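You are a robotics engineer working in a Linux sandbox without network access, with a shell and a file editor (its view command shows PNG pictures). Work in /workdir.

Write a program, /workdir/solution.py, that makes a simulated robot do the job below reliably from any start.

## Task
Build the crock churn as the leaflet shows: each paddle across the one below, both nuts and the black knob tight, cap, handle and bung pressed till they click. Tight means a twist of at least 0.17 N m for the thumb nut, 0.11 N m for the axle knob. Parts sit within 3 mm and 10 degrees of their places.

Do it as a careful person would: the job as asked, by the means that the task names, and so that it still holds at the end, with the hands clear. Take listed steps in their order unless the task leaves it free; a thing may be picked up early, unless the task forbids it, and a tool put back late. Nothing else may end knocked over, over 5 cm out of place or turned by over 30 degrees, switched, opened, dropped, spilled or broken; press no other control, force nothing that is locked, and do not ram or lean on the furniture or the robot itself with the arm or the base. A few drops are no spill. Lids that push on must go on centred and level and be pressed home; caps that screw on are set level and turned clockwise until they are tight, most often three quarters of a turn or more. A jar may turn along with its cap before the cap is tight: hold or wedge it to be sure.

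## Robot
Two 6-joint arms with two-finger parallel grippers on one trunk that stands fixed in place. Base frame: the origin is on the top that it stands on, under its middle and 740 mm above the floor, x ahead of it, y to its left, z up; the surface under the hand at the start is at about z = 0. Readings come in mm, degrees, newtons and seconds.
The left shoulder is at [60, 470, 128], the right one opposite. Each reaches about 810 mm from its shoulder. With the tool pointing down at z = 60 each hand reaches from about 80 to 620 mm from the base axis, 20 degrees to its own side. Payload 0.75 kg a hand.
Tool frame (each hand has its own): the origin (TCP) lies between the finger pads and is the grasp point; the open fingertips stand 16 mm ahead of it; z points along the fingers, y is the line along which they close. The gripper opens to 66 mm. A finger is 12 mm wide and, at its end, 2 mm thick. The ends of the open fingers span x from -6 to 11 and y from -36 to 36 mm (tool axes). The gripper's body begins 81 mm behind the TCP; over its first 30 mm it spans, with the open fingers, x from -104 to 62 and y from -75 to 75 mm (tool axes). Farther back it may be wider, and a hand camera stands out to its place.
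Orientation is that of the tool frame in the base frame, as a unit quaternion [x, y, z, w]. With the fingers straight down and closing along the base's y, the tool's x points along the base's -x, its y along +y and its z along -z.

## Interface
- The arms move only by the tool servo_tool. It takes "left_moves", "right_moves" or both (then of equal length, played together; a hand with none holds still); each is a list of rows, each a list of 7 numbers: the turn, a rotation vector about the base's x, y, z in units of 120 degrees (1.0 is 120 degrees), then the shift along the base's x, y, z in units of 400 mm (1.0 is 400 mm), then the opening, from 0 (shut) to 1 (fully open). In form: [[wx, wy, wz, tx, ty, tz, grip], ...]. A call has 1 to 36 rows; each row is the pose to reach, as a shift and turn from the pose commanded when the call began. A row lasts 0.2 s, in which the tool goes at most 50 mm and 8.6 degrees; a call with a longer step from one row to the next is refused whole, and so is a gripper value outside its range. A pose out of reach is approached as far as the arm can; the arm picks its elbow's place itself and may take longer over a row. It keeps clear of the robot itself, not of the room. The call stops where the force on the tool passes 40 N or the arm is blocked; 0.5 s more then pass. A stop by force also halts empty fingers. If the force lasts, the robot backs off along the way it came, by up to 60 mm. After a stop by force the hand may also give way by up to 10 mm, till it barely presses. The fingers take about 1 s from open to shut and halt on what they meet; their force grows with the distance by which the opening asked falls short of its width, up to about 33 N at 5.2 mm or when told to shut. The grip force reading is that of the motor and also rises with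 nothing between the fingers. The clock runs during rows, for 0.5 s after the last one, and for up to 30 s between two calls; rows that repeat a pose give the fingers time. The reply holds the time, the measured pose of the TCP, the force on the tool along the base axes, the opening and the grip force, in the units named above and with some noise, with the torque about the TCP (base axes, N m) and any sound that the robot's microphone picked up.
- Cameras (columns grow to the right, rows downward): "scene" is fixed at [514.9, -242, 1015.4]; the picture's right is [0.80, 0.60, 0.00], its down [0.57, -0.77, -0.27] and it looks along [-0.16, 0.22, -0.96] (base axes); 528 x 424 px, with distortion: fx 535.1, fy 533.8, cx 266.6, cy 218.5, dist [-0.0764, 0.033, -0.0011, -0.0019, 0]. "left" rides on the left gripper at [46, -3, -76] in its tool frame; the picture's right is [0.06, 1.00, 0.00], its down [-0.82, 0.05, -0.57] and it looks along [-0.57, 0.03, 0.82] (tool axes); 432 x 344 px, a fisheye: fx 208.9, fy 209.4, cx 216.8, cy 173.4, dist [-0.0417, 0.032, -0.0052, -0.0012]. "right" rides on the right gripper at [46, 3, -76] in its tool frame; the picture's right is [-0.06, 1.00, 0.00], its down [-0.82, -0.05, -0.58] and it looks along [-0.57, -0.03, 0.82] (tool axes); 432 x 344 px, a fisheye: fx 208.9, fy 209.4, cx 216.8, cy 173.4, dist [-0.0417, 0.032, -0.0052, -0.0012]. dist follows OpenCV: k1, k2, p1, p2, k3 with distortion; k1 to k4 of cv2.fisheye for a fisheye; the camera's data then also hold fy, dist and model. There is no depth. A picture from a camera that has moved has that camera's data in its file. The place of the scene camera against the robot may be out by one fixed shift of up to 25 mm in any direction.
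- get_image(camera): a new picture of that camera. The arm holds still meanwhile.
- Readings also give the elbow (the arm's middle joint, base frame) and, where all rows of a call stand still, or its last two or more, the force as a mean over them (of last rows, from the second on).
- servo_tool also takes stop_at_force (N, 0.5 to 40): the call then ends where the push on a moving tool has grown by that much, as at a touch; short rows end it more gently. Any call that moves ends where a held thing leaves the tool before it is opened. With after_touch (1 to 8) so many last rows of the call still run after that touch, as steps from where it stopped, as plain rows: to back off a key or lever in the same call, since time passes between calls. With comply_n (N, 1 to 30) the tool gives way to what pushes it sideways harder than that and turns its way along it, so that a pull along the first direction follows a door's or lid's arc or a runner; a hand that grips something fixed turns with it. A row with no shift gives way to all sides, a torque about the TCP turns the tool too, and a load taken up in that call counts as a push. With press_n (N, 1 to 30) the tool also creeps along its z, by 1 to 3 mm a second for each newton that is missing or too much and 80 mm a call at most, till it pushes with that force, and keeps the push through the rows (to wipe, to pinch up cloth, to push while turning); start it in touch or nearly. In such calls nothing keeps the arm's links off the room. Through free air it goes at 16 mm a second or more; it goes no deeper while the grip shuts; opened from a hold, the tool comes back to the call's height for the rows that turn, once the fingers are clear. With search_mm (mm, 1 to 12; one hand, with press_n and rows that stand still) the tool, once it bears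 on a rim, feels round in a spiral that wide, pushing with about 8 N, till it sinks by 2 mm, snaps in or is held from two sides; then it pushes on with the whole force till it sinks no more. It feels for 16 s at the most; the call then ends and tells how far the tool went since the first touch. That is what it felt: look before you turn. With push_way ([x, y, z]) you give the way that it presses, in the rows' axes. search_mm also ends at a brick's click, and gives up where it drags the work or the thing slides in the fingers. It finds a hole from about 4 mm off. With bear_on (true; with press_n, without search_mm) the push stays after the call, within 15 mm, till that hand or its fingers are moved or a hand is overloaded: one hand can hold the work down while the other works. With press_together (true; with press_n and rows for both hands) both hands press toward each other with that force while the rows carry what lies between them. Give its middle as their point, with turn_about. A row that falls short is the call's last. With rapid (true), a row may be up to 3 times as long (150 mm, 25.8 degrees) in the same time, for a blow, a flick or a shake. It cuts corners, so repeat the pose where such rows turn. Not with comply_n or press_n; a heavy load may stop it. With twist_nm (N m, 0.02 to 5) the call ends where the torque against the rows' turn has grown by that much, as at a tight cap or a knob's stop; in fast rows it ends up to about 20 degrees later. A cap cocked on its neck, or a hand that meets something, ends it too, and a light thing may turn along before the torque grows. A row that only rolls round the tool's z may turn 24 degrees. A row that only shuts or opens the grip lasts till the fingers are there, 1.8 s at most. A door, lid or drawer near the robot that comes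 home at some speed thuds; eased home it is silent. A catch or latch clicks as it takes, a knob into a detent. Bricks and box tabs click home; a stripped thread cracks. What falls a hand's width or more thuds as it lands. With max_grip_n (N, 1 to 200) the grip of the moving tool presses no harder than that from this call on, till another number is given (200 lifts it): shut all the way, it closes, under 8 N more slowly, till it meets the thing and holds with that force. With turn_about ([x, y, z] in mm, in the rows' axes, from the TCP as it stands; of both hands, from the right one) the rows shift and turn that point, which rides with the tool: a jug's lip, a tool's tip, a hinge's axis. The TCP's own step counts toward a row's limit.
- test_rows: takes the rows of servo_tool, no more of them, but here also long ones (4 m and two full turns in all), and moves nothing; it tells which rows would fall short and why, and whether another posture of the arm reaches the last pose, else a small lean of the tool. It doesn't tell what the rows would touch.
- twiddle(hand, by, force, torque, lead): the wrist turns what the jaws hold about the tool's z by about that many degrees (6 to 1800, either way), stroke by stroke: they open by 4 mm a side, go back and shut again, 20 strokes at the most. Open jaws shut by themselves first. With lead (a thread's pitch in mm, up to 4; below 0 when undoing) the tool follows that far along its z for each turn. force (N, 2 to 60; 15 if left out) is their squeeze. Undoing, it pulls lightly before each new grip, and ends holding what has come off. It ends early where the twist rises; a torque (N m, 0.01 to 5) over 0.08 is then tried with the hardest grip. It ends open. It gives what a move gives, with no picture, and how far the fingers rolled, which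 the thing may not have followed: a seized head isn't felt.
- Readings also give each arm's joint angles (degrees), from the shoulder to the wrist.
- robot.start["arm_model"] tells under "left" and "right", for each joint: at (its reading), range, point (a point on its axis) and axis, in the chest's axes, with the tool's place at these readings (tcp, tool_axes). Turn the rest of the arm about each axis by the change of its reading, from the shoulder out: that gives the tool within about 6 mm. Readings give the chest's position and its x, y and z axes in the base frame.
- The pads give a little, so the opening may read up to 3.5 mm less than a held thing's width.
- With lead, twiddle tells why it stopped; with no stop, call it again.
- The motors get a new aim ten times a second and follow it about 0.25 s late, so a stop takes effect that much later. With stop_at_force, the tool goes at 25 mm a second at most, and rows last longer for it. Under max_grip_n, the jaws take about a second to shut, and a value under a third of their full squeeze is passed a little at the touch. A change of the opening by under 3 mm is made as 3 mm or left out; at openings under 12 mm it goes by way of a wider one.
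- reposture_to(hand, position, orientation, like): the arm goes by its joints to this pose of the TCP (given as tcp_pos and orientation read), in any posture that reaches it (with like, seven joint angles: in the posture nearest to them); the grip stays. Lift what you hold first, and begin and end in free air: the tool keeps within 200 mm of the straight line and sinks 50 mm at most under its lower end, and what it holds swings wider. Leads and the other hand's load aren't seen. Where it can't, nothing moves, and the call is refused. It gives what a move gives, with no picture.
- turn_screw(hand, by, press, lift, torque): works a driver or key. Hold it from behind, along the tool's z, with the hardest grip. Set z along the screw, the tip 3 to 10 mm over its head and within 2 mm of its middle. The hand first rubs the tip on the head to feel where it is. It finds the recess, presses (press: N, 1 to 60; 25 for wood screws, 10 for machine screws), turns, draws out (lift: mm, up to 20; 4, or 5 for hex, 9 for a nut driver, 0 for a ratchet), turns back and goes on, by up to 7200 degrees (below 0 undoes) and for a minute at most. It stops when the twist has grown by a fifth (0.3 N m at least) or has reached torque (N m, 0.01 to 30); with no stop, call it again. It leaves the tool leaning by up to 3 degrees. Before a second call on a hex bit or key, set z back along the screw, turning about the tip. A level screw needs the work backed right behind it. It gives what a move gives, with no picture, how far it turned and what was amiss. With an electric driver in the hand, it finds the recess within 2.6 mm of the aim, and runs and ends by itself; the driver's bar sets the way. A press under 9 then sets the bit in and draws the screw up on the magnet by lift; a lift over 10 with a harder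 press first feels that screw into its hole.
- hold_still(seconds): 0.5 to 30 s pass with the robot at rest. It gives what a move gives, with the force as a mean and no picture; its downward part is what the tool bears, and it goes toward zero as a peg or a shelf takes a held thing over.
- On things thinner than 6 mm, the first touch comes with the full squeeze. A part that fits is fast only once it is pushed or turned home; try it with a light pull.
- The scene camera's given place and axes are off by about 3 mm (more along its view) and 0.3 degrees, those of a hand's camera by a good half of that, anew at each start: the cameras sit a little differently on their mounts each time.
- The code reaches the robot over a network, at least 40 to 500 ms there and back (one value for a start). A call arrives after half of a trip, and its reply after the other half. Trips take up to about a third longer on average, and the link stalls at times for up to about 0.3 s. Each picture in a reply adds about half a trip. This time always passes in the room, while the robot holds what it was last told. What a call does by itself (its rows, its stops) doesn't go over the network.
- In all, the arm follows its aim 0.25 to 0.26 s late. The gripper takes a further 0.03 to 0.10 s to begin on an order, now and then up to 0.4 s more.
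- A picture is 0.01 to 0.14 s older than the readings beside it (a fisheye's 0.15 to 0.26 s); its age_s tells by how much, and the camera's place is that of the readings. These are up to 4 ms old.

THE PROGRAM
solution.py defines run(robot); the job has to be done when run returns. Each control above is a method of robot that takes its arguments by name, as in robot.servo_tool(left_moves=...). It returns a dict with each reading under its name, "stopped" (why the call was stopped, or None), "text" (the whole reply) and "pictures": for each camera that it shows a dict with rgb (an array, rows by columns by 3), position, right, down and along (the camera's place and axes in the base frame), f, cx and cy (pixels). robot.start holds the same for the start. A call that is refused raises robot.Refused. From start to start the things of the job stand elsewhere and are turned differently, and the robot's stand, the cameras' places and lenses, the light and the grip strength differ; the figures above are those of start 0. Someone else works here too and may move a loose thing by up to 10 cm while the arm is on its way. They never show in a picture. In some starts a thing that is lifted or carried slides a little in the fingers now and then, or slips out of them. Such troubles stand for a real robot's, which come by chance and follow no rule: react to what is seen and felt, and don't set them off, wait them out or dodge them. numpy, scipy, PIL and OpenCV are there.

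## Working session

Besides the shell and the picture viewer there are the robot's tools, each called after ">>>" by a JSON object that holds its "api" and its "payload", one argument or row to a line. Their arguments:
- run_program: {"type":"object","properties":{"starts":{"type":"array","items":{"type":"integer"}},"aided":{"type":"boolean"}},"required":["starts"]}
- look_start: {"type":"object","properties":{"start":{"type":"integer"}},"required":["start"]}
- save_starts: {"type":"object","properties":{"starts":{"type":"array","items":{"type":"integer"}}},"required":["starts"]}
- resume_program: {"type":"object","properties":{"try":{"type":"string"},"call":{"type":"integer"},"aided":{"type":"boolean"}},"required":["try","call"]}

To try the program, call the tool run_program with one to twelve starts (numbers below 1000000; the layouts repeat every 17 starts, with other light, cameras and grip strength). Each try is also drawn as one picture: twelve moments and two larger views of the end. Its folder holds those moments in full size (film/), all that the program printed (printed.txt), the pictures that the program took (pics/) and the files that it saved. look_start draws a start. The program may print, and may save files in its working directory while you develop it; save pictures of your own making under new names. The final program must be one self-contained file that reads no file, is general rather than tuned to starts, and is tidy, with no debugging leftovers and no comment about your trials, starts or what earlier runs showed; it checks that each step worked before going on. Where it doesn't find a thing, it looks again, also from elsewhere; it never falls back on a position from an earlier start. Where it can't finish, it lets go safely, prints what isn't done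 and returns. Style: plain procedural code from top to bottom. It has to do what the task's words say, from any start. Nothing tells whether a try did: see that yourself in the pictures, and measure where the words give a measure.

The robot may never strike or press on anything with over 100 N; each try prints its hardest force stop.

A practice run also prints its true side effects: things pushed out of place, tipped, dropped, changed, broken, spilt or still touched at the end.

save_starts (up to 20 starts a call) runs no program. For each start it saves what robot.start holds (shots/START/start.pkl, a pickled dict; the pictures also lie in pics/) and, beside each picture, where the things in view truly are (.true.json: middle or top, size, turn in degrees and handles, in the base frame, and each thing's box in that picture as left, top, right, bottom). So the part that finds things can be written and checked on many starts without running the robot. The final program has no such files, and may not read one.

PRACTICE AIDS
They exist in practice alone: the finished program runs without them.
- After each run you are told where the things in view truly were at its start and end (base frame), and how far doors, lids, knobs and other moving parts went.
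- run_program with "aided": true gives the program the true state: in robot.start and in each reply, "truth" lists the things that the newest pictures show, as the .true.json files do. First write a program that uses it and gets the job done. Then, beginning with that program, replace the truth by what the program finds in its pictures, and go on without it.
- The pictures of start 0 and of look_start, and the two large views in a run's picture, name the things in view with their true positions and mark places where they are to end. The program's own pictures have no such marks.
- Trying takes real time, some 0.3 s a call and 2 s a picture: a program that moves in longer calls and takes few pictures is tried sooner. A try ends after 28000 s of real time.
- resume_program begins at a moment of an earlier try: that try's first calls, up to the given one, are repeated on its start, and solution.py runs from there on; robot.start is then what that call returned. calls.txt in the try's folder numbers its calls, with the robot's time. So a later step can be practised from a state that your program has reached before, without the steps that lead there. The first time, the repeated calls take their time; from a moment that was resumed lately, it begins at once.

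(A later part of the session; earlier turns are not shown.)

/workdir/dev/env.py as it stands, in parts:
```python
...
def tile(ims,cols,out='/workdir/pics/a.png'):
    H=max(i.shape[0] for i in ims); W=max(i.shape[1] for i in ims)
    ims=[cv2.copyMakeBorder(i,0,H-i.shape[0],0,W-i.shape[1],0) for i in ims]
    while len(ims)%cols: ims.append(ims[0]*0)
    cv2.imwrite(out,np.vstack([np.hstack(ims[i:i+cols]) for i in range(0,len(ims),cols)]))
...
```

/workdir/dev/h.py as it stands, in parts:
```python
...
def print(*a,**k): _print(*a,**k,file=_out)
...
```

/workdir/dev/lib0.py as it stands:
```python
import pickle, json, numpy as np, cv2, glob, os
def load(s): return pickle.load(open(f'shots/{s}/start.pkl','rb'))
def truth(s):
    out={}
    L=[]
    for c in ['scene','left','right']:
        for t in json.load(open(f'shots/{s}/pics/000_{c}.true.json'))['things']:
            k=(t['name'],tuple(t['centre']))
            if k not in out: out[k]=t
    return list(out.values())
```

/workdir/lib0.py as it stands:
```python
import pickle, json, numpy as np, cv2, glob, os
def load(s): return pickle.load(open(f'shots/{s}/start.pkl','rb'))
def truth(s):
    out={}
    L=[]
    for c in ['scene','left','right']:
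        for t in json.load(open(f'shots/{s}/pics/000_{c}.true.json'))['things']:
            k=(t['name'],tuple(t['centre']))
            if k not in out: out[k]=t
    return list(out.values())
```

>>> {"api": "run_program", "payload": {
  "starts": [17,18,19,20,21,22,23,24,25,28,30,33],
  "aided": true
}}

```text
start 17: the program ran to its end; ended at 65 s after 31 calls; force stops 0; side effects: none; picture: runs/021_start17/film.png
truly, at the start (base frame, mm): churn crock middle [290.0, 31.0, 62.0], turned 46.0 degrees; dasher shaft middle [355.0, 170.0, 64.0], turned 46.0 degrees; churn paddle middle [139.0, -247.0, 17.0], turned 46.0 degrees; churn paddle middle [226.0, -158.0, 17.0], turned 46.0 degrees; churn paddle middle [183.0, -290.0, 17.0], turned 46.0 degrees; churn paddle middle [270.0, -201.0, 17.0], turned 46.0 degrees; gear plate middle [101.0, -121.0, 42.0], turned 46.0 degrees; brass pinion middle [441.0, 86.0, 16.0], turned 46.0 degrees; crank wheel middle [456.0, 246.0, 21.0], turned 46.0 degrees; thumb nut middle [491.0, 38.0, 16.0], turned 46.0 degrees; thumb nut middle [535.0, 82.0, 16.0], turned 46.0 degrees; shaft cap middle [484.0, 131.0, 17.0], turned 46.0 degrees; axle knob middle [578.0, 127.0, 16.0], turned 46.0 degrees; crank handle middle [620.0, 171.0, 35.0], turned 46.0 degrees; cork bung middle [549.0, 198.0, 21.0], turned 46.0 degrees; crock churn leaflet middle [169.0, 226.0, 133.0], turned 45.0 degrees
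truly, at the end (base frame, mm): churn crock middle [290.0, 31.0, 62.0], turned 46.0 degrees; dasher shaft middle [355.0, 170.0, 64.0], turned 46.0 degrees; churn paddle middle [139.0, -247.0, 17.0], turned 46.0 degrees; churn paddle middle [226.0, -158.0, 17.0], turned 46.0 degrees; churn paddle middle [183.0, -290.0, 17.0], turned 46.0 degrees; churn paddle middle [270.0, -201.0, 17.0], turned 46.0 degrees; gear plate middle [101.0, -121.0, 42.0], turned 46.0 degrees; brass pinion middle [441.0, 86.0, 16.0], turned 46.0 degrees; crank wheel middle [456.0, 246.0, 21.0], turned 46.0 degrees; thumb nut middle [491.0, 38.0, 16.0], turned 46.0 degrees; thumb nut middle [535.0, 82.0, 16.0], turned 46.0 degrees; shaft cap middle [484.0, 131.0, 17.0], turned 46.0 degrees; axle knob middle [578.0, 127.0, 16.0], turned 46.0 degrees; crank handle middle [620.0, 171.0, 35.0], turned 46.0 degrees; cork bung middle [549.0, 198.0, 21.0], turned 46.0 degrees; crock churn board middle [319.0, 3.0, 13.0], turned 46.0 degrees

start 18: the program ran to its end; ended at 92 s after 53 calls; force stops 0; side effects: cc paddle2 is still touched; picture: runs/021_start18/film.png
truly, at the start (base frame, mm): churn crock middle [322.0, -60.0, 62.0], turned 135.0 degrees; dasher shaft middle [184.0, 7.0, 64.0], turned 135.0 degrees; churn paddle middle [598.0, -216.0, 17.0], turned 135.0 degrees; churn paddle middle [509.0, -127.0, 17.0], turned 135.0 degrees; churn paddle middle [641.0, -172.0, 17.0], turned 135.0 degrees; churn paddle middle [553.0, -83.0, 17.0], turned 135.0 degrees; gear plate middle [470.0, -251.0, 42.0], turned 135.0 degrees; brass pinion middle [269.0, 92.0, 16.0], turned 135.0 degrees; crank wheel middle [110.0, 110.0, 21.0], turned 135.0 degrees;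 thumb nut middle [318.0, 141.0, 16.0], turned 135.0 degrees; thumb nut middle [274.0, 185.0, 16.0], turned 135.0 degrees; shaft cap middle [225.0, 136.0, 17.0], turned 135.0 degrees; axle knob middle [230.0, 230.0, 16.0], turned 135.0 degrees; crank handle middle [187.0, 272.0, 35.0], turned 135.0 degrees; cork bung middle [159.0, 202.0, 21.0], turned 135.0 degrees; crock churn leaflet middle [162.0, -227.0, 133.0], turned 136.0 degrees
truly, at the end (base frame, mm): churn crock middle [322.0, -60.0, 62.0], turned 135.0 degrees; dasher shaft middle [184.0, 7.0, 64.0], turned 135.0 degrees; churn paddle middle [598.0, -216.0, 17.0], turned 135.0 degrees; churn paddle middle [509.0, -127.0, 17.0], turned 135.0 degrees; churn paddle middle [643.0, -173.0, 53.0], turned 154.0 degrees; churn paddle middle [553.0, -83.0, 17.0], turned 135.0 degrees; gear plate middle [470.0, -251.0, 42.0], turned 135.0 degrees; brass pinion middle [269.0, 92.0, 16.0], turned 135.0 degrees; crank wheel middle [110.0, 110.0, 21.0], turned 135.0 degrees; thumb nut middle [318.0, 141.0, 16.0], turned 135.0 degrees; thumb nut middle [274.0, 185.0, 16.0], turned 135.0 degrees; shaft cap middle [225.0, 136.0, 17.0], turned 135.0 degrees; axle knob middle [230.0, 230.0, 16.0], turned 135.0 degrees; crank handle middle [187.0, 272.0, 35.0], turned 135.0 degrees; cork bung middle [159.0, 202.0, 21.0], turned 135.0 degrees; crock churn board middle [350.0, -32.0, 13.0], turned 135.0 degrees

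start 19: the program ran to its end; ended at 99 s after 56 calls; force stops 0; side effects: cc paddle2 is still touched; picture: runs/021_start19/film.png
truly, at the start (base frame, mm): churn crock middle [319.0, -62.0, 62.0], turned 134.0 degrees; dasher shaft middle [182.0, 7.0, 64.0], turned 134.0 degrees; churn paddle middle [593.0, -221.0, 17.0], turned 134.0 degrees; churn paddle middle [506.0, -132.0, 17.0], turned 134.0 degrees; churn paddle middle [637.0, -178.0, 17.0], turned 134.0 degrees; churn paddle middle [550.0, -88.0, 17.0], turned 134.0 degrees; gear plate middle [465.0, -255.0, 42.0], turned 134.0 degrees; brass pinion middle [268.0, 91.0, 16.0], turned 134.0 degrees; crank wheel middle [110.0, 111.0, 21.0], turned 134.0 degrees; thumb nut middle [319.0, 140.0, 16.0], turned 134.0 degrees; thumb nut middle [275.0, 184.0, 16.0], turned 134.0 degrees; shaft cap middle [225.0, 135.0, 17.0], turned 134.0 degrees; axle knob middle [232.0, 229.0, 16.0], turned 134.0 degrees; crank handle middle [190.0, 272.0, 35.0], turned 134.0 degrees; cork bung middle [160.0, 202.0, 21.0], turned 134.0 degrees; crock churn leaflet middle [172.0, -234.0, 133.0], turned 135.0 degrees
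truly, at the end (base frame, mm): churn crock middle [319.0, -62.0, 62.0], turned 134.0 degrees; dasher shaft middle [182.0, 7.0, 64.0], turned 134.0 degrees; churn paddle middle [593.0, -221.0, 17.0], turned 134.0 degrees; churn paddle middle [506.0, -132.0, 17.0], turned 134.0 degrees; churn paddle middle [636.0, -181.0, 56.0], turned 158.0 degrees; churn paddle middle [550.0, -88.0, 17.0], turned 134.0 degrees; gear plate middle [465.0, -255.0, 42.0], turned 134.0 degrees; brass pinion middle [268.0, 91.0, 16.0], turned 134.0 degrees; crank wheel middle [110.0, 111.0, 21.0], turned 134.0 degrees; thumb nut middle [319.0, 140.0, 16.0], turned 134.0 degrees; thumb nut middle [275.0, 184.0, 16.0], turned 134.0 degrees; shaft cap middle [225.0, 135.0, 17.0], turned 134.0 degrees; axle knob middle [232.0, 229.0, 16.0], turned 134.0 degrees; crank handle middle [190.0, 272.0, 35.0], turned 134.0 degrees; cork bung middle [160.0, 202.0, 21.0], turned 134.0 degrees; crock churn board middle [348.0, -34.0, 13.0], turned 134.0 degrees

start 20: the program ran to its end; ended at 92 s after 56 calls; force stops 0; side effects: cc paddle2 is still touched; picture: runs/021_start20/film.png
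truly, at the start (base frame, mm): churn crock middle [314.0, -57.0, 62.0], turned 134.0 degrees; dasher shaft middle [177.0, 12.0, 64.0], turned 134.0 degrees; churn paddle middle [589.0, -215.0, 17.0], turned 134.0 degrees; churn paddle middle [501.0, -126.0, 17.0], turned 134.0 degrees; churn paddle middle [633.0, -172.0, 17.0], turned 134.0 degrees; churn paddle middle [545.0, -82.0, 17.0], turned 134.0 degrees; gear plate middle [461.0, -249.0, 42.0], turned 134.0 degrees; brass pinion middle [263.0, 96.0, 16.0], turned 134.0 degrees; crank wheel middle [104.0, 115.0, 21.0], turned 134.0 degrees; thumb nut middle [313.0, 145.0, 16.0], turned 134.0 degrees; thumb nut middle [269.0, 189.0, 16.0], turned 134.0 degrees; shaft cap middle [219.0, 140.0, 17.0], turned 134.0 degrees; axle knob middle [225.0, 234.0, 16.0], turned 134.0 degrees; crank handle middle [183.0, 277.0, 35.0], turned 134.0 degrees; cork bung middle [154.0, 206.0, 21.0], turned 134.0 degrees; crock churn leaflet middle [163.0, -219.0, 133.0], turned 135.0 degrees
truly, at the end (base frame, mm): churn crock middle [314.0, -57.0, 62.0], turned 134.0 degrees; dasher shaft middle [177.0, 12.0, 64.0], turned 134.0 degrees; churn paddle middle [589.0, -215.0, 17.0], turned 134.0 degrees; churn paddle middle [501.0, -126.0, 17.0], turned 134.0 degrees; churn paddle middle [633.0, -173.0, 50.0], turned 159.0 degrees; churn paddle middle [545.0, -82.0, 17.0], turned 134.0 degrees; gear plate middle [461.0, -249.0, 42.0], turned 134.0 degrees; brass pinion middle [263.0, 96.0, 16.0], turned 134.0 degrees; crank wheel middle [104.0, 115.0, 21.0], turned 134.0 degrees; thumb nut middle [313.0, 145.0, 16.0], turned 134.0 degrees; thumb nut middle [269.0, 189.0, 16.0], turned 134.0 degrees; shaft cap middle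 [219.0, 140.0, 17.0], turned 134.0 degrees; axle knob middle [225.0, 234.0, 16.0], turned 134.0 degrees; crank handle middle [183.0, 277.0, 35.0], turned 134.0 degrees; cork bung middle [154.0, 206.0, 21.0], turned 134.0 degrees; crock churn board middle [343.0, -29.0, 13.0], turned 134.0 degrees

start 21: the simulator could not run this start; take another

start 22: the program ran to its end; ended at 92 s after 55 calls; force stops 0; side effects: cc paddle2 is still touched; picture: runs/021_start22/film.png
truly, at the start (base frame, mm): churn crock middle [322.0, -60.0, 62.0], turned 135.0 degrees; dasher shaft middle [184.0, 7.0, 64.0], turned 135.0 degrees; churn paddle middle [598.0, -216.0, 17.0], turned 135.0 degrees; churn paddle middle [509.0, -127.0, 17.0], turned 135.0 degrees; churn paddle middle [641.0, -172.0, 17.0], turned 135.0 degrees; churn paddle middle [553.0, -83.0, 17.0], turned 135.0 degrees; gear plate middle [470.0, -251.0, 42.0], turned 135.0 degrees; brass pinion middle [269.0, 92.0, 16.0], turned 135.0 degrees; crank wheel middle [110.0, 110.0, 21.0], turned 135.0 degrees; thumb nut middle [318.0, 141.0, 16.0], turned 135.0 degrees; thumb nut middle [274.0, 185.0, 16.0], turned 135.0 degrees; shaft cap middle [225.0, 136.0, 17.0], turned 135.0 degrees; axle knob middle [230.0, 230.0, 16.0], turned 135.0 degrees; crank handle middle [187.0, 272.0, 35.0], turned 135.0 degrees; cork bung middle [159.0, 202.0, 21.0], turned 135.0 degrees; crock churn board middle [350.0, -32.0, 13.0], turned 135.0 degrees
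truly, at the end (base frame, mm): churn crock middle [322.0, -60.0, 62.0], turned 135.0 degrees; dasher shaft middle [184.0, 7.0, 64.0], turned 135.0 degrees; churn paddle middle [598.0, -216.0, 17.0], turned 135.0 degrees; churn paddle middle [509.0, -127.0, 17.0], turned 135.0 degrees; churn paddle middle [640.0, -171.0, 52.0], turned 157.0 degrees; churn paddle middle [553.0, -83.0, 17.0], turned 135.0 degrees; gear plate middle [470.0, -251.0, 42.0], turned 135.0 degrees; brass pinion middle [269.0, 92.0, 16.0], turned 135.0 degrees; crank wheel middle [110.0, 110.0, 21.0], turned 135.0 degrees; thumb nut middle [318.0, 141.0, 16.0], turned 135.0 degrees; thumb nut middle [274.0, 185.0, 16.0], turned 135.0 degrees; shaft cap middle [225.0, 136.0, 17.0], turned 135.0 degrees; axle knob middle [230.0, 230.0, 16.0], turned 135.0 degrees; crank handle middle [187.0, 272.0, 35.0], turned 135.0 degrees; cork bung middle [159.0, 202.0, 21.0], turned 135.0 degrees; crock churn board middle [350.0, -32.0, 13.0], turned 135.0 degrees

start 23: the program ran to its end; ended at 93 s after 53 calls; force stops 0; side effects: cc paddle2 is still touched; picture: runs/021_start23/film.png
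truly, at the start (base frame, mm): churn crock middle [322.0, -60.0, 62.0], turned 135.0 degrees; dasher shaft middle [184.0, 7.0, 64.0], turned 135.0 degrees; churn paddle middle [598.0, -216.0, 17.0], turned 135.0 degrees; churn paddle middle [509.0, -127.0, 17.0], turned 135.0 degrees; churn paddle middle [641.0, -172.0, 17.0], turned 135.0 degrees; churn paddle middle [553.0, -83.0, 17.0], turned 135.0 degrees; gear plate middle [470.0, -251.0, 42.0], turned 135.0 degrees; brass pinion middle [269.0, 92.0, 16.0], turned 135.0 degrees; crank wheel middle [110.0, 110.0, 21.0], turned 135.0 degrees; thumb nut middle [318.0, 141.0, 16.0], turned 135.0 degrees; thumb nut middle [274.0, 185.0, 16.0], turned 135.0 degrees; shaft cap middle [225.0, 136.0, 17.0], turned 135.0 degrees; axle knob middle [230.0, 230.0, 16.0], turned 135.0 degrees; crank handle middle [187.0, 272.0, 35.0], turned 135.0 degrees; cork bung middle [159.0, 202.0, 21.0], turned 135.0 degrees; crock churn leaflet middle [161.0, -228.0, 133.0], turned 133.0 degrees
truly, at the end (base frame, mm): churn crock middle [322.0, -60.0, 62.0], turned 135.0 degrees; dasher shaft middle [184.0, 7.0, 64.0], turned 135.0 degrees; churn paddle middle [598.0, -216.0, 17.0], turned 135.0 degrees; churn paddle middle [509.0, -127.0, 17.0], turned 135.0 degrees; churn paddle middle [642.0, -172.0, 52.0], turned 159.0 degrees; churn paddle middle [553.0, -83.0, 17.0], turned 135.0 degrees; gear plate middle [470.0, -251.0, 42.0], turned 135.0 degrees; brass pinion middle [269.0, 92.0, 16.0], turned 135.0 degrees; crank wheel middle [110.0, 110.0, 21.0], turned 135.0 degrees; thumb nut middle [318.0, 141.0, 16.0], turned 135.0 degrees; thumb nut middle [274.0, 185.0, 16.0], turned 135.0 degrees; shaft cap middle [225.0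, 136.0, 17.0], turned 135.0 degrees; axle knob middle [230.0, 230.0, 16.0], turned 135.0 degrees; crank handle middle [187.0, 272.0, 35.0], turned 135.0 degrees; cork bung middle [159.0, 202.0, 21.0], turned 135.0 degrees; crock churn board middle [350.0, -32.0, 13.0], turned 135.0 degrees

start 24: the program ran to its end; ended at 111 s after 56 calls; force stops 0; side effects: cc paddle2 is still touched; picture: runs/021_start24/film.png
truly, at the start (base frame, mm): churn crock middle [320.0, -62.0, 62.0], turned 135.0 degrees; dasher shaft middle [181.0, 4.0, 64.0], turned 135.0 degrees; churn paddle middle [597.0, -215.0, 17.0], turned 135.0 degrees; churn paddle middle [508.0, -128.0, 17.0], turned 135.0 degrees; churn paddle middle [640.0, -171.0, 17.0], turned 135.0 degrees; churn paddle middle [551.0, -83.0, 17.0], turned 135.0 degrees; gear plate middle [470.0, -252.0, 42.0], turned 135.0 degrees; brass pinion middle [265.0, 90.0, 16.0], turned 135.0 degrees; crank wheel middle [106.0, 106.0, 21.0], turned 135.0 degrees; thumb nut middle [314.0, 140.0, 16.0], turned 135.0 degrees; thumb nut middle [270.0, 183.0, 16.0], turned 135.0 degrees; shaft cap middle [221.0, 133.0, 17.0], turned 135.0 degrees; axle knob middle [225.0, 227.0, 16.0], turned 135.0 degrees; crank handle middle [183.0, 269.0, 35.0], turned 135.0 degrees; cork bung middle [155.0, 198.0, 21.0], turned 135.0 degrees; crock churn leaflet middle [163.0, -219.0, 133.0], turned 135.0 degrees
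truly, at the end (base frame, mm): churn crock middle [320.0, -62.0, 62.0], turned 135.0 degrees; dasher shaft middle [181.0, 4.0, 64.0], turned 135.0 degrees; churn paddle middle [597.0, -215.0, 17.0], turned 135.0 degrees; churn paddle middle [508.0, -128.0, 17.0], turned 135.0 degrees; churn paddle middle [642.0, -172.0, 51.0], turned 159.0 degrees; churn paddle middle [551.0, -83.0, 17.0], turned 135.0 degrees; gear plate middle [470.0, -252.0, 42.0], turned 135.0 degrees; brass pinion middle [265.0, 90.0, 16.0], turned 135.0 degrees; crank wheel middle [106.0, 106.0, 21.0], turned 135.0 degrees; thumb nut middle [314.0, 140.0, 16.0], turned 135.0 degrees; thumb nut middle [270.0, 183.0, 16.0], turned 135.0 degrees; shaft cap middle [221.0, 133.0, 17.0], turned 135.0 degrees; axle knob middle [225.0, 227.0, 16.0], turned 135.0 degrees; crank handle middle [183.0, 269.0, 35.0], turned 135.0 degrees; cork bung middle [155.0, 198.0, 21.0], turned 135.0 degrees; crock churn board middle [348.0, -33.0, 13.0], turned 135.0 degrees

start 25: the program ran to its end; ended at 92 s after 56 calls; force stops 0; side effects: cc paddle2 is still touched; picture: runs/021_start25/film.png
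truly, at the start (base frame, mm): churn crock middle [322.0, -60.0, 62.0], turned 135.0 degrees; dasher shaft middle [184.0, 7.0, 64.0], turned 135.0 degrees; churn paddle middle [598.0, -216.0, 17.0], turned 135.0 degrees; churn paddle middle [509.0, -127.0, 17.0], turned 135.0 degrees; churn paddle middle [641.0, -172.0, 17.0], turned 135.0 degrees; churn paddle middle [553.0, -83.0, 17.0], turned 135.0 degrees; gear plate middle [470.0, -251.0, 42.0], turned 135.0 degrees; brass pinion middle [269.0, 92.0, 16.0], turned 135.0 degrees; crank wheel middle [110.0, 110.0, 21.0], turned 135.0 degrees; thumb nut middle [318.0, 141.0, 16.0], turned 135.0 degrees; thumb nut middle [274.0, 185.0, 16.0], turned 135.0 degrees; shaft cap middle [225.0, 136.0, 17.0], turned 135.0 degrees; axle knob middle [230.0, 230.0, 16.0], turned 135.0 degrees; crank handle middle [187.0, 272.0, 35.0], turned 135.0 degrees; cork bung middle [159.0, 202.0, 21.0], turned 135.0 degrees; crock churn leaflet middle [182.0, -238.0, 133.0], turned 135.0 degrees
truly, at the end (base frame, mm): churn crock middle [322.0, -60.0, 62.0], turned 135.0 degrees; dasher shaft middle [184.0, 7.0, 64.0], turned 135.0 degrees; churn paddle middle [598.0, -216.0, 17.0], turned 135.0 degrees; churn paddle middle [509.0, -127.0, 17.0], turned 135.0 degrees; churn paddle middle [641.0, -176.0, 48.0], turned 157.0 degrees; churn paddle middle [553.0, -83.0, 17.0], turned 135.0 degrees; gear plate middle [470.0, -251.0, 42.0], turned 135.0 degrees; brass pinion middle [269.0, 92.0, 16.0], turned 135.0 degrees; crank wheel middle [110.0, 110.0, 21.0], turned 135.0 degrees; thumb nut middle [318.0, 141.0, 16.0], turned 135.0 degrees; thumb nut middle [274.0, 185.0, 16.0], turned 135.0 degrees; shaft cap middle [225.0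, 136.0, 17.0], turned 135.0 degrees; axle knob middle [230.0, 230.0, 16.0], turned 135.0 degrees; crank handle middle [187.0, 272.0, 35.0], turned 135.0 degrees; cork bung middle [159.0, 202.0, 21.0], turned 135.0 degrees; crock churn board middle [350.0, -32.0, 13.0], turned 135.0 degrees

start 28: the program ran to its end; ended at 119 s after 55 calls; force stops 0; side effects: cc paddle2 is still touched; picture: runs/021_start28/film.png
truly, at the start (base frame, mm): churn crock middle [324.0, -59.0, 62.0], turned 134.0 degrees; dasher shaft middle [187.0, 10.0, 64.0], turned 134.0 degrees; churn paddle middle [597.0, -219.0, 17.0], turned 134.0 degrees; churn paddle middle [510.0, -130.0, 17.0], turned 134.0 degrees; churn paddle middle [642.0, -176.0, 17.0], turned 134.0 degrees; churn paddle middle [555.0, -86.0, 17.0], turned 134.0 degrees; gear plate middle [470.0, -253.0, 42.0], turned 134.0 degrees; brass pinion middle [273.0, 93.0, 16.0], turned 134.0 degrees; crank wheel middle [115.0, 113.0, 21.0], turned 134.0 degrees; thumb nut middle [324.0, 142.0, 16.0], turned 134.0 degrees; thumb nut middle [280.0, 187.0, 16.0], turned 134.0 degrees; shaft cap middle [230.0, 138.0, 17.0], turned 134.0 degrees; axle knob middle [237.0, 232.0, 16.0], turned 134.0 degrees; crank handle middle [195.0, 275.0, 35.0], turned 134.0 degrees; cork bung middle [165.0, 205.0, 21.0], turned 134.0 degrees; crock churn leaflet middle [169.0, -236.0, 133.0], turned 138.0 degrees
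truly, at the end (base frame, mm): churn crock middle [324.0, -59.0, 62.0], turned 134.0 degrees; dasher shaft middle [187.0, 10.0, 64.0], turned 134.0 degrees; churn paddle middle [597.0, -219.0, 17.0], turned 134.0 degrees; churn paddle middle [510.0, -130.0, 17.0], turned 134.0 degrees; churn paddle middle [642.0, -179.0, 48.0], turned 152.0 degrees; churn paddle middle [555.0, -86.0, 17.0], turned 134.0 degrees; gear plate middle [470.0, -253.0, 42.0], turned 134.0 degrees; brass pinion middle [273.0, 93.0, 16.0], turned 134.0 degrees; crank wheel middle [115.0, 113.0, 21.0], turned 134.0 degrees; thumb nut middle [324.0, 142.0, 16.0], turned 134.0 degrees; thumb nut middle [280.0, 187.0, 16.0], turned 134.0 degrees; shaft cap middle [230.0, 138.0, 17.0], turned 134.0 degrees; axle knob middle [237.0, 232.0, 16.0], turned 134.0 degrees; crank handle middle [195.0, 275.0, 35.0], turned 134.0 degrees; cork bung middle [165.0, 205.0, 21.0], turned 134.0 degrees; crock churn board middle [353.0, -32.0, 13.0], turned 134.0 degrees

start 30: the program ran to its end; ended at 110 s after 54 calls; force stops 0; side effects: cc paddle2 is still touched; picture: runs/021_start30/film.png
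truly, at the start (base frame, mm): churn crock middle [323.0, -58.0, 62.0], turned 136.0 degrees; dasher shaft middle [184.0, 7.0, 64.0], turned 136.0 degrees; churn paddle middle [602.0, -208.0, 17.0], turned 136.0 degrees; churn paddle middle [512.0, -122.0, 17.0], turned 136.0 degrees; churn paddle middle [645.0, -164.0, 17.0], turned 136.0 degrees; churn paddle middle [555.0, -77.0, 17.0], turned 136.0 degrees; gear plate middle [475.0, -246.0, 42.0], turned 136.0 degrees; brass pinion middle [268.0, 93.0, 16.0], turned 136.0 degrees; crank wheel middle [108.0, 108.0, 21.0], turned 136.0 degrees; thumb nut middle [316.0, 144.0, 16.0], turned 136.0 degrees; thumb nut middle [272.0, 187.0, 16.0], turned 136.0 degrees; shaft cap middle [223.0, 136.0, 17.0], turned 136.0 degrees; axle knob middle [226.0, 230.0, 16.0], turned 136.0 degrees; crank handle middle [183.0, 272.0, 35.0], turned 136.0 degrees; cork bung middle [156.0, 201.0, 21.0], turned 136.0 degrees; crock churn leaflet middle [170.0, -230.0, 133.0], turned 133.0 degrees
truly, at the end (base frame, mm): churn crock middle [323.0, -58.0, 62.0], turned 136.0 degrees; dasher shaft middle [184.0, 7.0, 64.0], turned 136.0 degrees; churn paddle middle [602.0, -208.0, 17.0], turned 136.0 degrees; churn paddle middle [512.0, -122.0, 17.0], turned 136.0 degrees; churn paddle middle [643.0, -166.0, 51.0], turned 155.0 degrees; churn paddle middle [555.0, -77.0, 17.0], turned 136.0 degrees; gear plate middle [475.0, -246.0, 42.0], turned 136.0 degrees; brass pinion middle [268.0, 93.0, 16.0], turned 136.0 degrees; crank wheel middle [108.0, 108.0, 21.0], turned 136.0 degrees; thumb nut middle [316.0, 144.0, 16.0], turned 136.0 degrees; thumb nut middle [272.0, 187.0, 16.0], turned 136.0 degrees; shaft cap middle [223.0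, 136.0, 17.0], turned 136.0 degrees; axle knob middle [226.0, 230.0, 16.0], turned 136.0 degrees; crank handle middle [183.0, 272.0, 35.0], turned 136.0 degrees; cork bung middle [156.0, 201.0, 21.0], turned 136.0 degrees; crock churn board middle [351.0, -29.0, 13.0], turned 136.0 degrees

start 33: the program ran to its end; ended at 96 s after 53 calls; force stops 0; side effects: cc paddle2 is still touched; picture: runs/021_start33/film.png
truly, at the start (base frame, mm): churn crock middle [322.0, -60.0, 62.0], turned 135.0 degrees; dasher shaft middle [184.0, 7.0, 64.0], turned 135.0 degrees; churn paddle middle [598.0, -216.0, 17.0], turned 135.0 degrees; churn paddle middle [509.0, -127.0, 17.0], turned 135.0 degrees; churn paddle middle [641.0, -172.0, 17.0], turned 135.0 degrees; churn paddle middle [553.0, -83.0, 17.0], turned 135.0 degrees; gear plate middle [470.0, -251.0, 42.0], turned 135.0 degrees; brass pinion middle [269.0, 92.0, 16.0], turned 135.0 degrees; crank wheel middle [110.0, 110.0, 21.0], turned 135.0 degrees; thumb nut middle [318.0, 141.0, 16.0], turned 135.0 degrees; thumb nut middle [274.0, 185.0, 16.0], turned 135.0 degrees; shaft cap middle [225.0, 136.0, 17.0], turned 135.0 degrees; axle knob middle [230.0, 230.0, 16.0], turned 135.0 degrees; crank handle middle [187.0, 272.0, 35.0], turned 135.0 degrees; cork bung middle [159.0, 202.0, 21.0], turned 135.0 degrees; crock churn leaflet middle [169.0, -236.0, 133.0], turned 135.0 degrees
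truly, at the end (base frame, mm): churn crock middle [322.0, -60.0, 62.0], turned 135.0 degrees; dasher shaft middle [184.0, 7.0, 64.0], turned 135.0 degrees; churn paddle middle [598.0, -216.0, 17.0], turned 135.0 degrees; churn paddle middle [509.0, -127.0, 17.0], turned 135.0 degrees; churn paddle middle [644.0, -171.0, 51.0], turned 159.0 degrees; churn paddle middle [553.0, -83.0, 17.0], turned 135.0 degrees; gear plate middle [470.0, -251.0, 42.0], turned 135.0 degrees; brass pinion middle [269.0, 92.0, 16.0], turned 135.0 degrees; crank wheel middle [110.0, 110.0, 21.0], turned 135.0 degrees; thumb nut middle [318.0, 141.0, 16.0], turned 135.0 degrees; thumb nut middle [274.0, 185.0, 16.0], turned 135.0 degrees; shaft cap middle [225.0, 136.0, 17.0], turned 135.0 degrees; axle knob middle [230.0, 230.0, 16.0], turned 135.0 degrees; crank handle middle [187.0, 272.0, 35.0], turned 135.0 degrees; cork bung middle [159.0, 202.0, 21.0], turned 135.0 degrees; crock churn board middle [350.0, -32.0, 13.0], turned 135.0 degrees
```

```bash
cd /workdir; for r in runs/021_*; do echo "$r $(grep -c Traceback $r/trace.txt) $(grep 'no look' $r/trace.txt | tr '\n' ' ')"; grep ROOM $r/trace.txt | awk '{printf "%s:%s/%s%s ",$2,$4,$6,($13=="[]"?"":"(" $(NF-1) "N)")} END{print " flex",$12}'; done; python - <<'EOF'
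exec(open('dev/env.py').read())
ims=[]
for s in (17,18,19,20,22,23,24,25,28):
    L=pickle.load(open(f'runs/021_start{s}/log.pkl','rb'))
    o=[o for n,k,o in L if n=='get_image' and k['camera']=='scene'][0]
    ims.append(o['pictures']['scene']['rgb'][...,::-1].copy())
tile(ims,3)
EOF
```

```text
runs/021_start17 0 
 flex 
runs/021_start18 0 
dip:10.3/8.8 shut:10.2/8.7 0:9.8/8.3 1:8.1/6.8 2:7.0/5.8 3:5.2/3.9 4:3.9/2.7 5:2.8/1.5 6:1.2/-0.1 7:-1.1/-2.4 8:-2.1/-2.4 9:-2.5/-3.8 10:-3.9/-5.1 11:-5.2/-6.4(6N) 12:-5.9/-7.1(12N)  flex -0.51
runs/021_start19 0 
dip:11.8/11.3 shut:12.0/11.6 0:11.8/11.4 1:9.8/9.4 2:8.1/7.7 3:6.9/6.5 4:5.4/5.1 5:4.0/3.6 6:2.5/2.1 7:1.0/0.6 8:-0.8/-1.2 9:-2.5/-2.9 10:-3.2/-3.3 11:-3.0/-3.1 12:-4.4/-4.6 13:-5.6/-5.8  flex -0.15
runs/021_start20 0 
dip:16.2/17.3 shut:16.5/17.6 0:16.3/17.4 1:14.6/15.7 2:13.0/14.2 3:10.7/11.8 4:8.9/10.1 5:7.0/8.2 6:5.1/6.2 7:3.4/4.5 8:1.7/2.9 9:-0.6/0.3 10:-1.5/-0.7 11:-3.8/-3.2 12:-5.4/-4.9 13:-6.4/-5.8  flex 0.43
runs/021_start22 0 
dip:14.0/14.0 shut:14.0/14.0 0:12.5/12.5 1:11.1/11.2 2:9.4/9.5 3:6.0/6.1 4:5.0/5.0 5:3.1/3.2 6:1.2/1.4 7:-0.6/-0.4 8:-1.8/-1.5 9:-3.8/-3.6 10:-5.6/-5.3 11:-6.7/-6.4 12:-6.6/-6.3 13:-6.5/-6.2(11N)  flex 0.10
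runs/021_start23 0 
dip:10.1/8.4 shut:10.2/8.4 0:8.9/7.2 1:7.3/5.5 2:6.0/4.2 3:3.8/2.2 4:2.1/0.8 5:0.8/-0.5 6:-0.4/-1.7 7:-2.0/-3.3 8:-3.3/-4.6 9:-4.2/-5.5(7N) 10:-4.9/-6.2(13N)  flex -0.52
runs/021_start24 0 
dip:19.1/16.7 shut:19.4/17.0 0:18.8/16.4 1:16.7/14.3 2:14.4/12.0 3:13.4/11.0 4:11.3/8.9 5:8.7/6.3 6:7.1/4.8 7:5.2/3.1 8:2.8/1.1 9:1.3/-0.5 10:0.1/-1.7 11:-1.7/-3.6 12:-3.2/-5.0 13:-4.4/-5.3(6N)  flex -0.71
runs/021_start25 0 
dip:17.4/16.4 shut:17.3/16.3 0:16.3/15.4 1:14.2/13.2 2:12.9/11.9 3:11.1/10.1 4:8.9/8.0 5:7.1/6.1 6:5.2/4.3 7:2.8/2.1 8:1.1/0.4 9:-0.4/-1.1 10:-1.7/-2.4 11:-3.6/-4.3 12:-4.6/-5.3(4N) 13:-5.6/-5.7(10N)  flex -0.27
runs/021_start28 0 
dip:11.1/10.7 shut:11.0/10.7 0:10.2/9.9 1:8.6/8.2 2:7.4/7.1 3:5.6/5.4 4:4.3/4.0 5:2.7/2.4 6:1.2/0.9 7:-0.4/-0.7 8:-2.1/-2.4 9:-2.9/-2.8 10:-3.6/-4.0 11:-5.2/-5.5 12:-6.0/-6.4(7N) 13:-6.9/-7.2(15N)  flex -0.13
runs/021_start30 0 
dip:10.1/8.5 shut:10.1/8.5 0:9.1/7.6 1:8.2/6.8 2:6.8/5.5 3:5.1/3.8 4:3.8/2.5 5:2.3/0.9 6:0.1/-1.2 7:-1.9/-2.6 8:-2.4/-2.5 9:-2.6/-3.3(9N) 10:-3.0/-4.2(16N)  flex -0.54
runs/021_start33 0 
dip:10.5/9.2 shut:10.6/9.4 0:10.0/8.7 1:8.2/7.0 2:6.6/5.5 3:5.2/4.2 4:3.4/2.5 5:2.3/1.4 6:0.8/-0.1 7:-0.4/-1.3 8:-1.9/-2.8 9:-3.7/-4.6 10:-3.9/-4.8(6N) 11:-4.9/-5.7(12N)  flex -0.39
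```

View /workdir/pics/a.png

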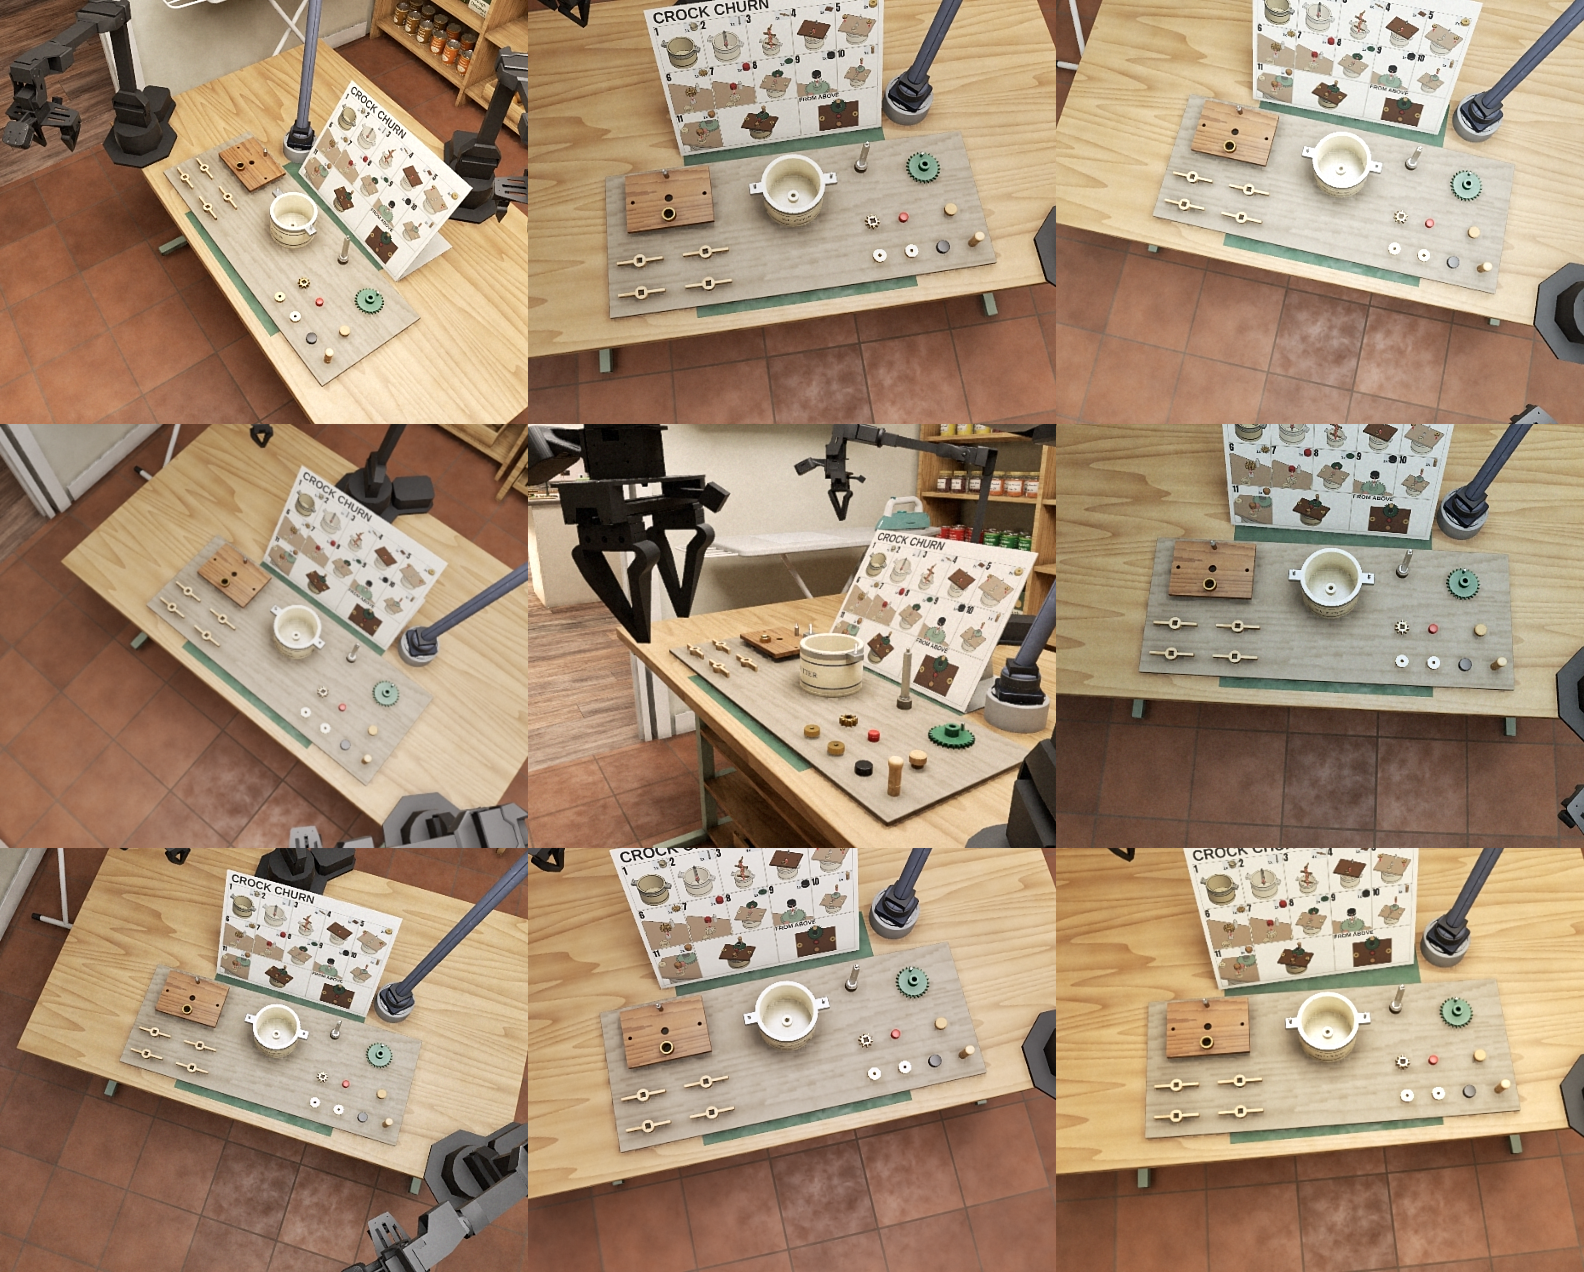

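```bash
cd /workdir; for r in runs/021_*; do echo "$r $(grep see_landmark $r/trace.txt | cut -c24- | tr '\n' ' ')"; done; python - <<'EOF'
exec(open('dev/env.py').read())
import lib0
for s in range(17):
    if s==10: continue
    p=lib0.load(s)['pictures']['scene']; print(s,np.round(p['position']),np.round(p['along'],2),round(p['f']),p['rgb'].shape[:2],p['model'],end=' | ')
print()
ims=[]
for s in (17,20,22,24):
    L=pickle.load(open(f'runs/021_start{s}/log.pkl','rb'))
    O=[o['pictures'][k['camera']] for n,k,o in L if n=='get_image' and k['camera']!='scene']
    p=[o['pictures']['scene'] for n,k,o in L if n=='get_image' and k['camera']=='scene'][0]; print(s,np.round(p['position']),np.round(p['along'],2),round(p['f']))
    ims+=[O[i]['rgb'][...,::-1].copy() for i in (0,2,3,4)]
tile(ims,4)
EOF
```

```text
runs/021_start17  0.77 [290.6  34.2  46.    9.8]  0.73 [289.   31.5  46.1   9.3]  0.76 [289.4  31.3  46.1   9.3] 
runs/021_start18 0.77 [325.9 -55.1 134.6  10. ]  0.76 [322.4 -57.1 134.1   9.7]  0.63 [322.6 -56.9 135.    9.7] 
runs/021_start19  0.74 [320.9 -60.5 133.5  10. ]  0.74 [321.2 -61.1 134.    9.9]  0.60 [321.1 -60.9 134.1   9.9] 
runs/021_start20  0.78 [309.6 -55.9 134.5   9.7]  0.74 [309.9 -54.3 134.5  10.1]  0.66 [310.2 -54.1 134.5  10.2] 
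runs/021_start22 0.75 [319.7 -57.9 135.1   9.8]  0.75 [317.9 -57.9 134.7   9.9]  0.78 [318.4 -57.8 135.1   9.7] 
runs/021_start23  0.74 [321.6 -56.9 134.6   9.8]  0.77 [318.  -59.6 134.6   9.2]  0.61 [317.7 -59.5 134.7   9.3] 
runs/021_start24  0.71 [321.4 -57.4 134.8   9.8]  0.76 [316.3 -60.7 134.2   9.1]  0.58 [317.  -60.6 136.5   9.1] 
runs/021_start25  0.72 [322.4 -59.9 134.3  10. ]  0.74 [320.  -61.5 134.5   9.7]  0.61 [320.  -61.4 135.1   9.7] 
runs/021_start28 0.77 [322.1 -58.2 134.1   9.9]  0.75 [322.8 -57.5 134.2  10.1]  0.64 [322.7 -57.3 134.3  10.1] 
runs/021_start30  0.79 [321.8 -52.4 136.    9.6]  0.72 [318.  -55.1 135.6   9. ]  0.64 [318.  -55.  136.3   9.1] 
runs/021_start33 0.76 [322.1 -55.5 134.5   9.8]  0.73 [319.1 -57.9 134.4   9.3]  0.62 [319.6 -57.7 135.2   9.2] 
0 [ 515. -242. 1015.] [-0.16  0.22 -0.96] 535 (424, 528) radial | 1 [ 756.  337. 1300.] [-0.29 -0.26 -0.92] 535 (424, 528) radial | 2 [ 534.  366. 1341.] [-0.1  -0.27 -0.96] 535 (424, 528) radial | 3 [ 372.  502. 1300.] [ 0.03 -0.39 -0.92] 535 (424, 528) radial | 4 [ 695.  297. 1322.] [-0.23 -0.22 -0.95] 535 (424, 528) radial | 5 [ 712.  242. 1339.] [-0.26 -0.18 -0.95] 535 (424, 528) radial | 6 [ 704.  375. 1301.] [-0.24 -0.28 -0.93] 535 (424, 528) radial | 7 [ 649.  326. 1335.] [-0.19 -0.24 -0.95] 535 (424, 528) radial | 8 [699.  54. 996.] [-0.31 -0.05 -0.95] 509 (424, 528) radial | 9 [ 568.  201. 1015.] [-0.18 -0.19 -0.97] 530 (424, 528) radial | 11 [ 491.  385. 1333.] [-0.07 -0.29 -0.96] 535 (424, 528) radial | 12 [682. 192. 986.] [-0.31 -0.2  -0.93] 535 (424, 528) radial | 13 [ 472.  208. 1021.] [-0.05 -0.2  -0.98] 447 (424, 528) radial | 14 [ 632.   18. 1017.] [-0.25  0.   -0.97] 489 (424, 528) radial | 15 [1057.  -87.  738.] [-0.71  0.1  -0.69] 472 (424, 528) radial | 16 [990. -33. 811.]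 [-0.64  0.05 -0.77] 488 (424, 528) radial | 
17 [1090.  119. 1143.] [-0.58 -0.12 -0.81] 535
20 [ 444.  453. 1321.] [-0.03 -0.35 -0.94] 535
22 [196. 864. 398.] [ 0.22 -0.93 -0.31] 535
24 [ 553.  313. 1354.] [-0.12 -0.23 -0.97] 535
```

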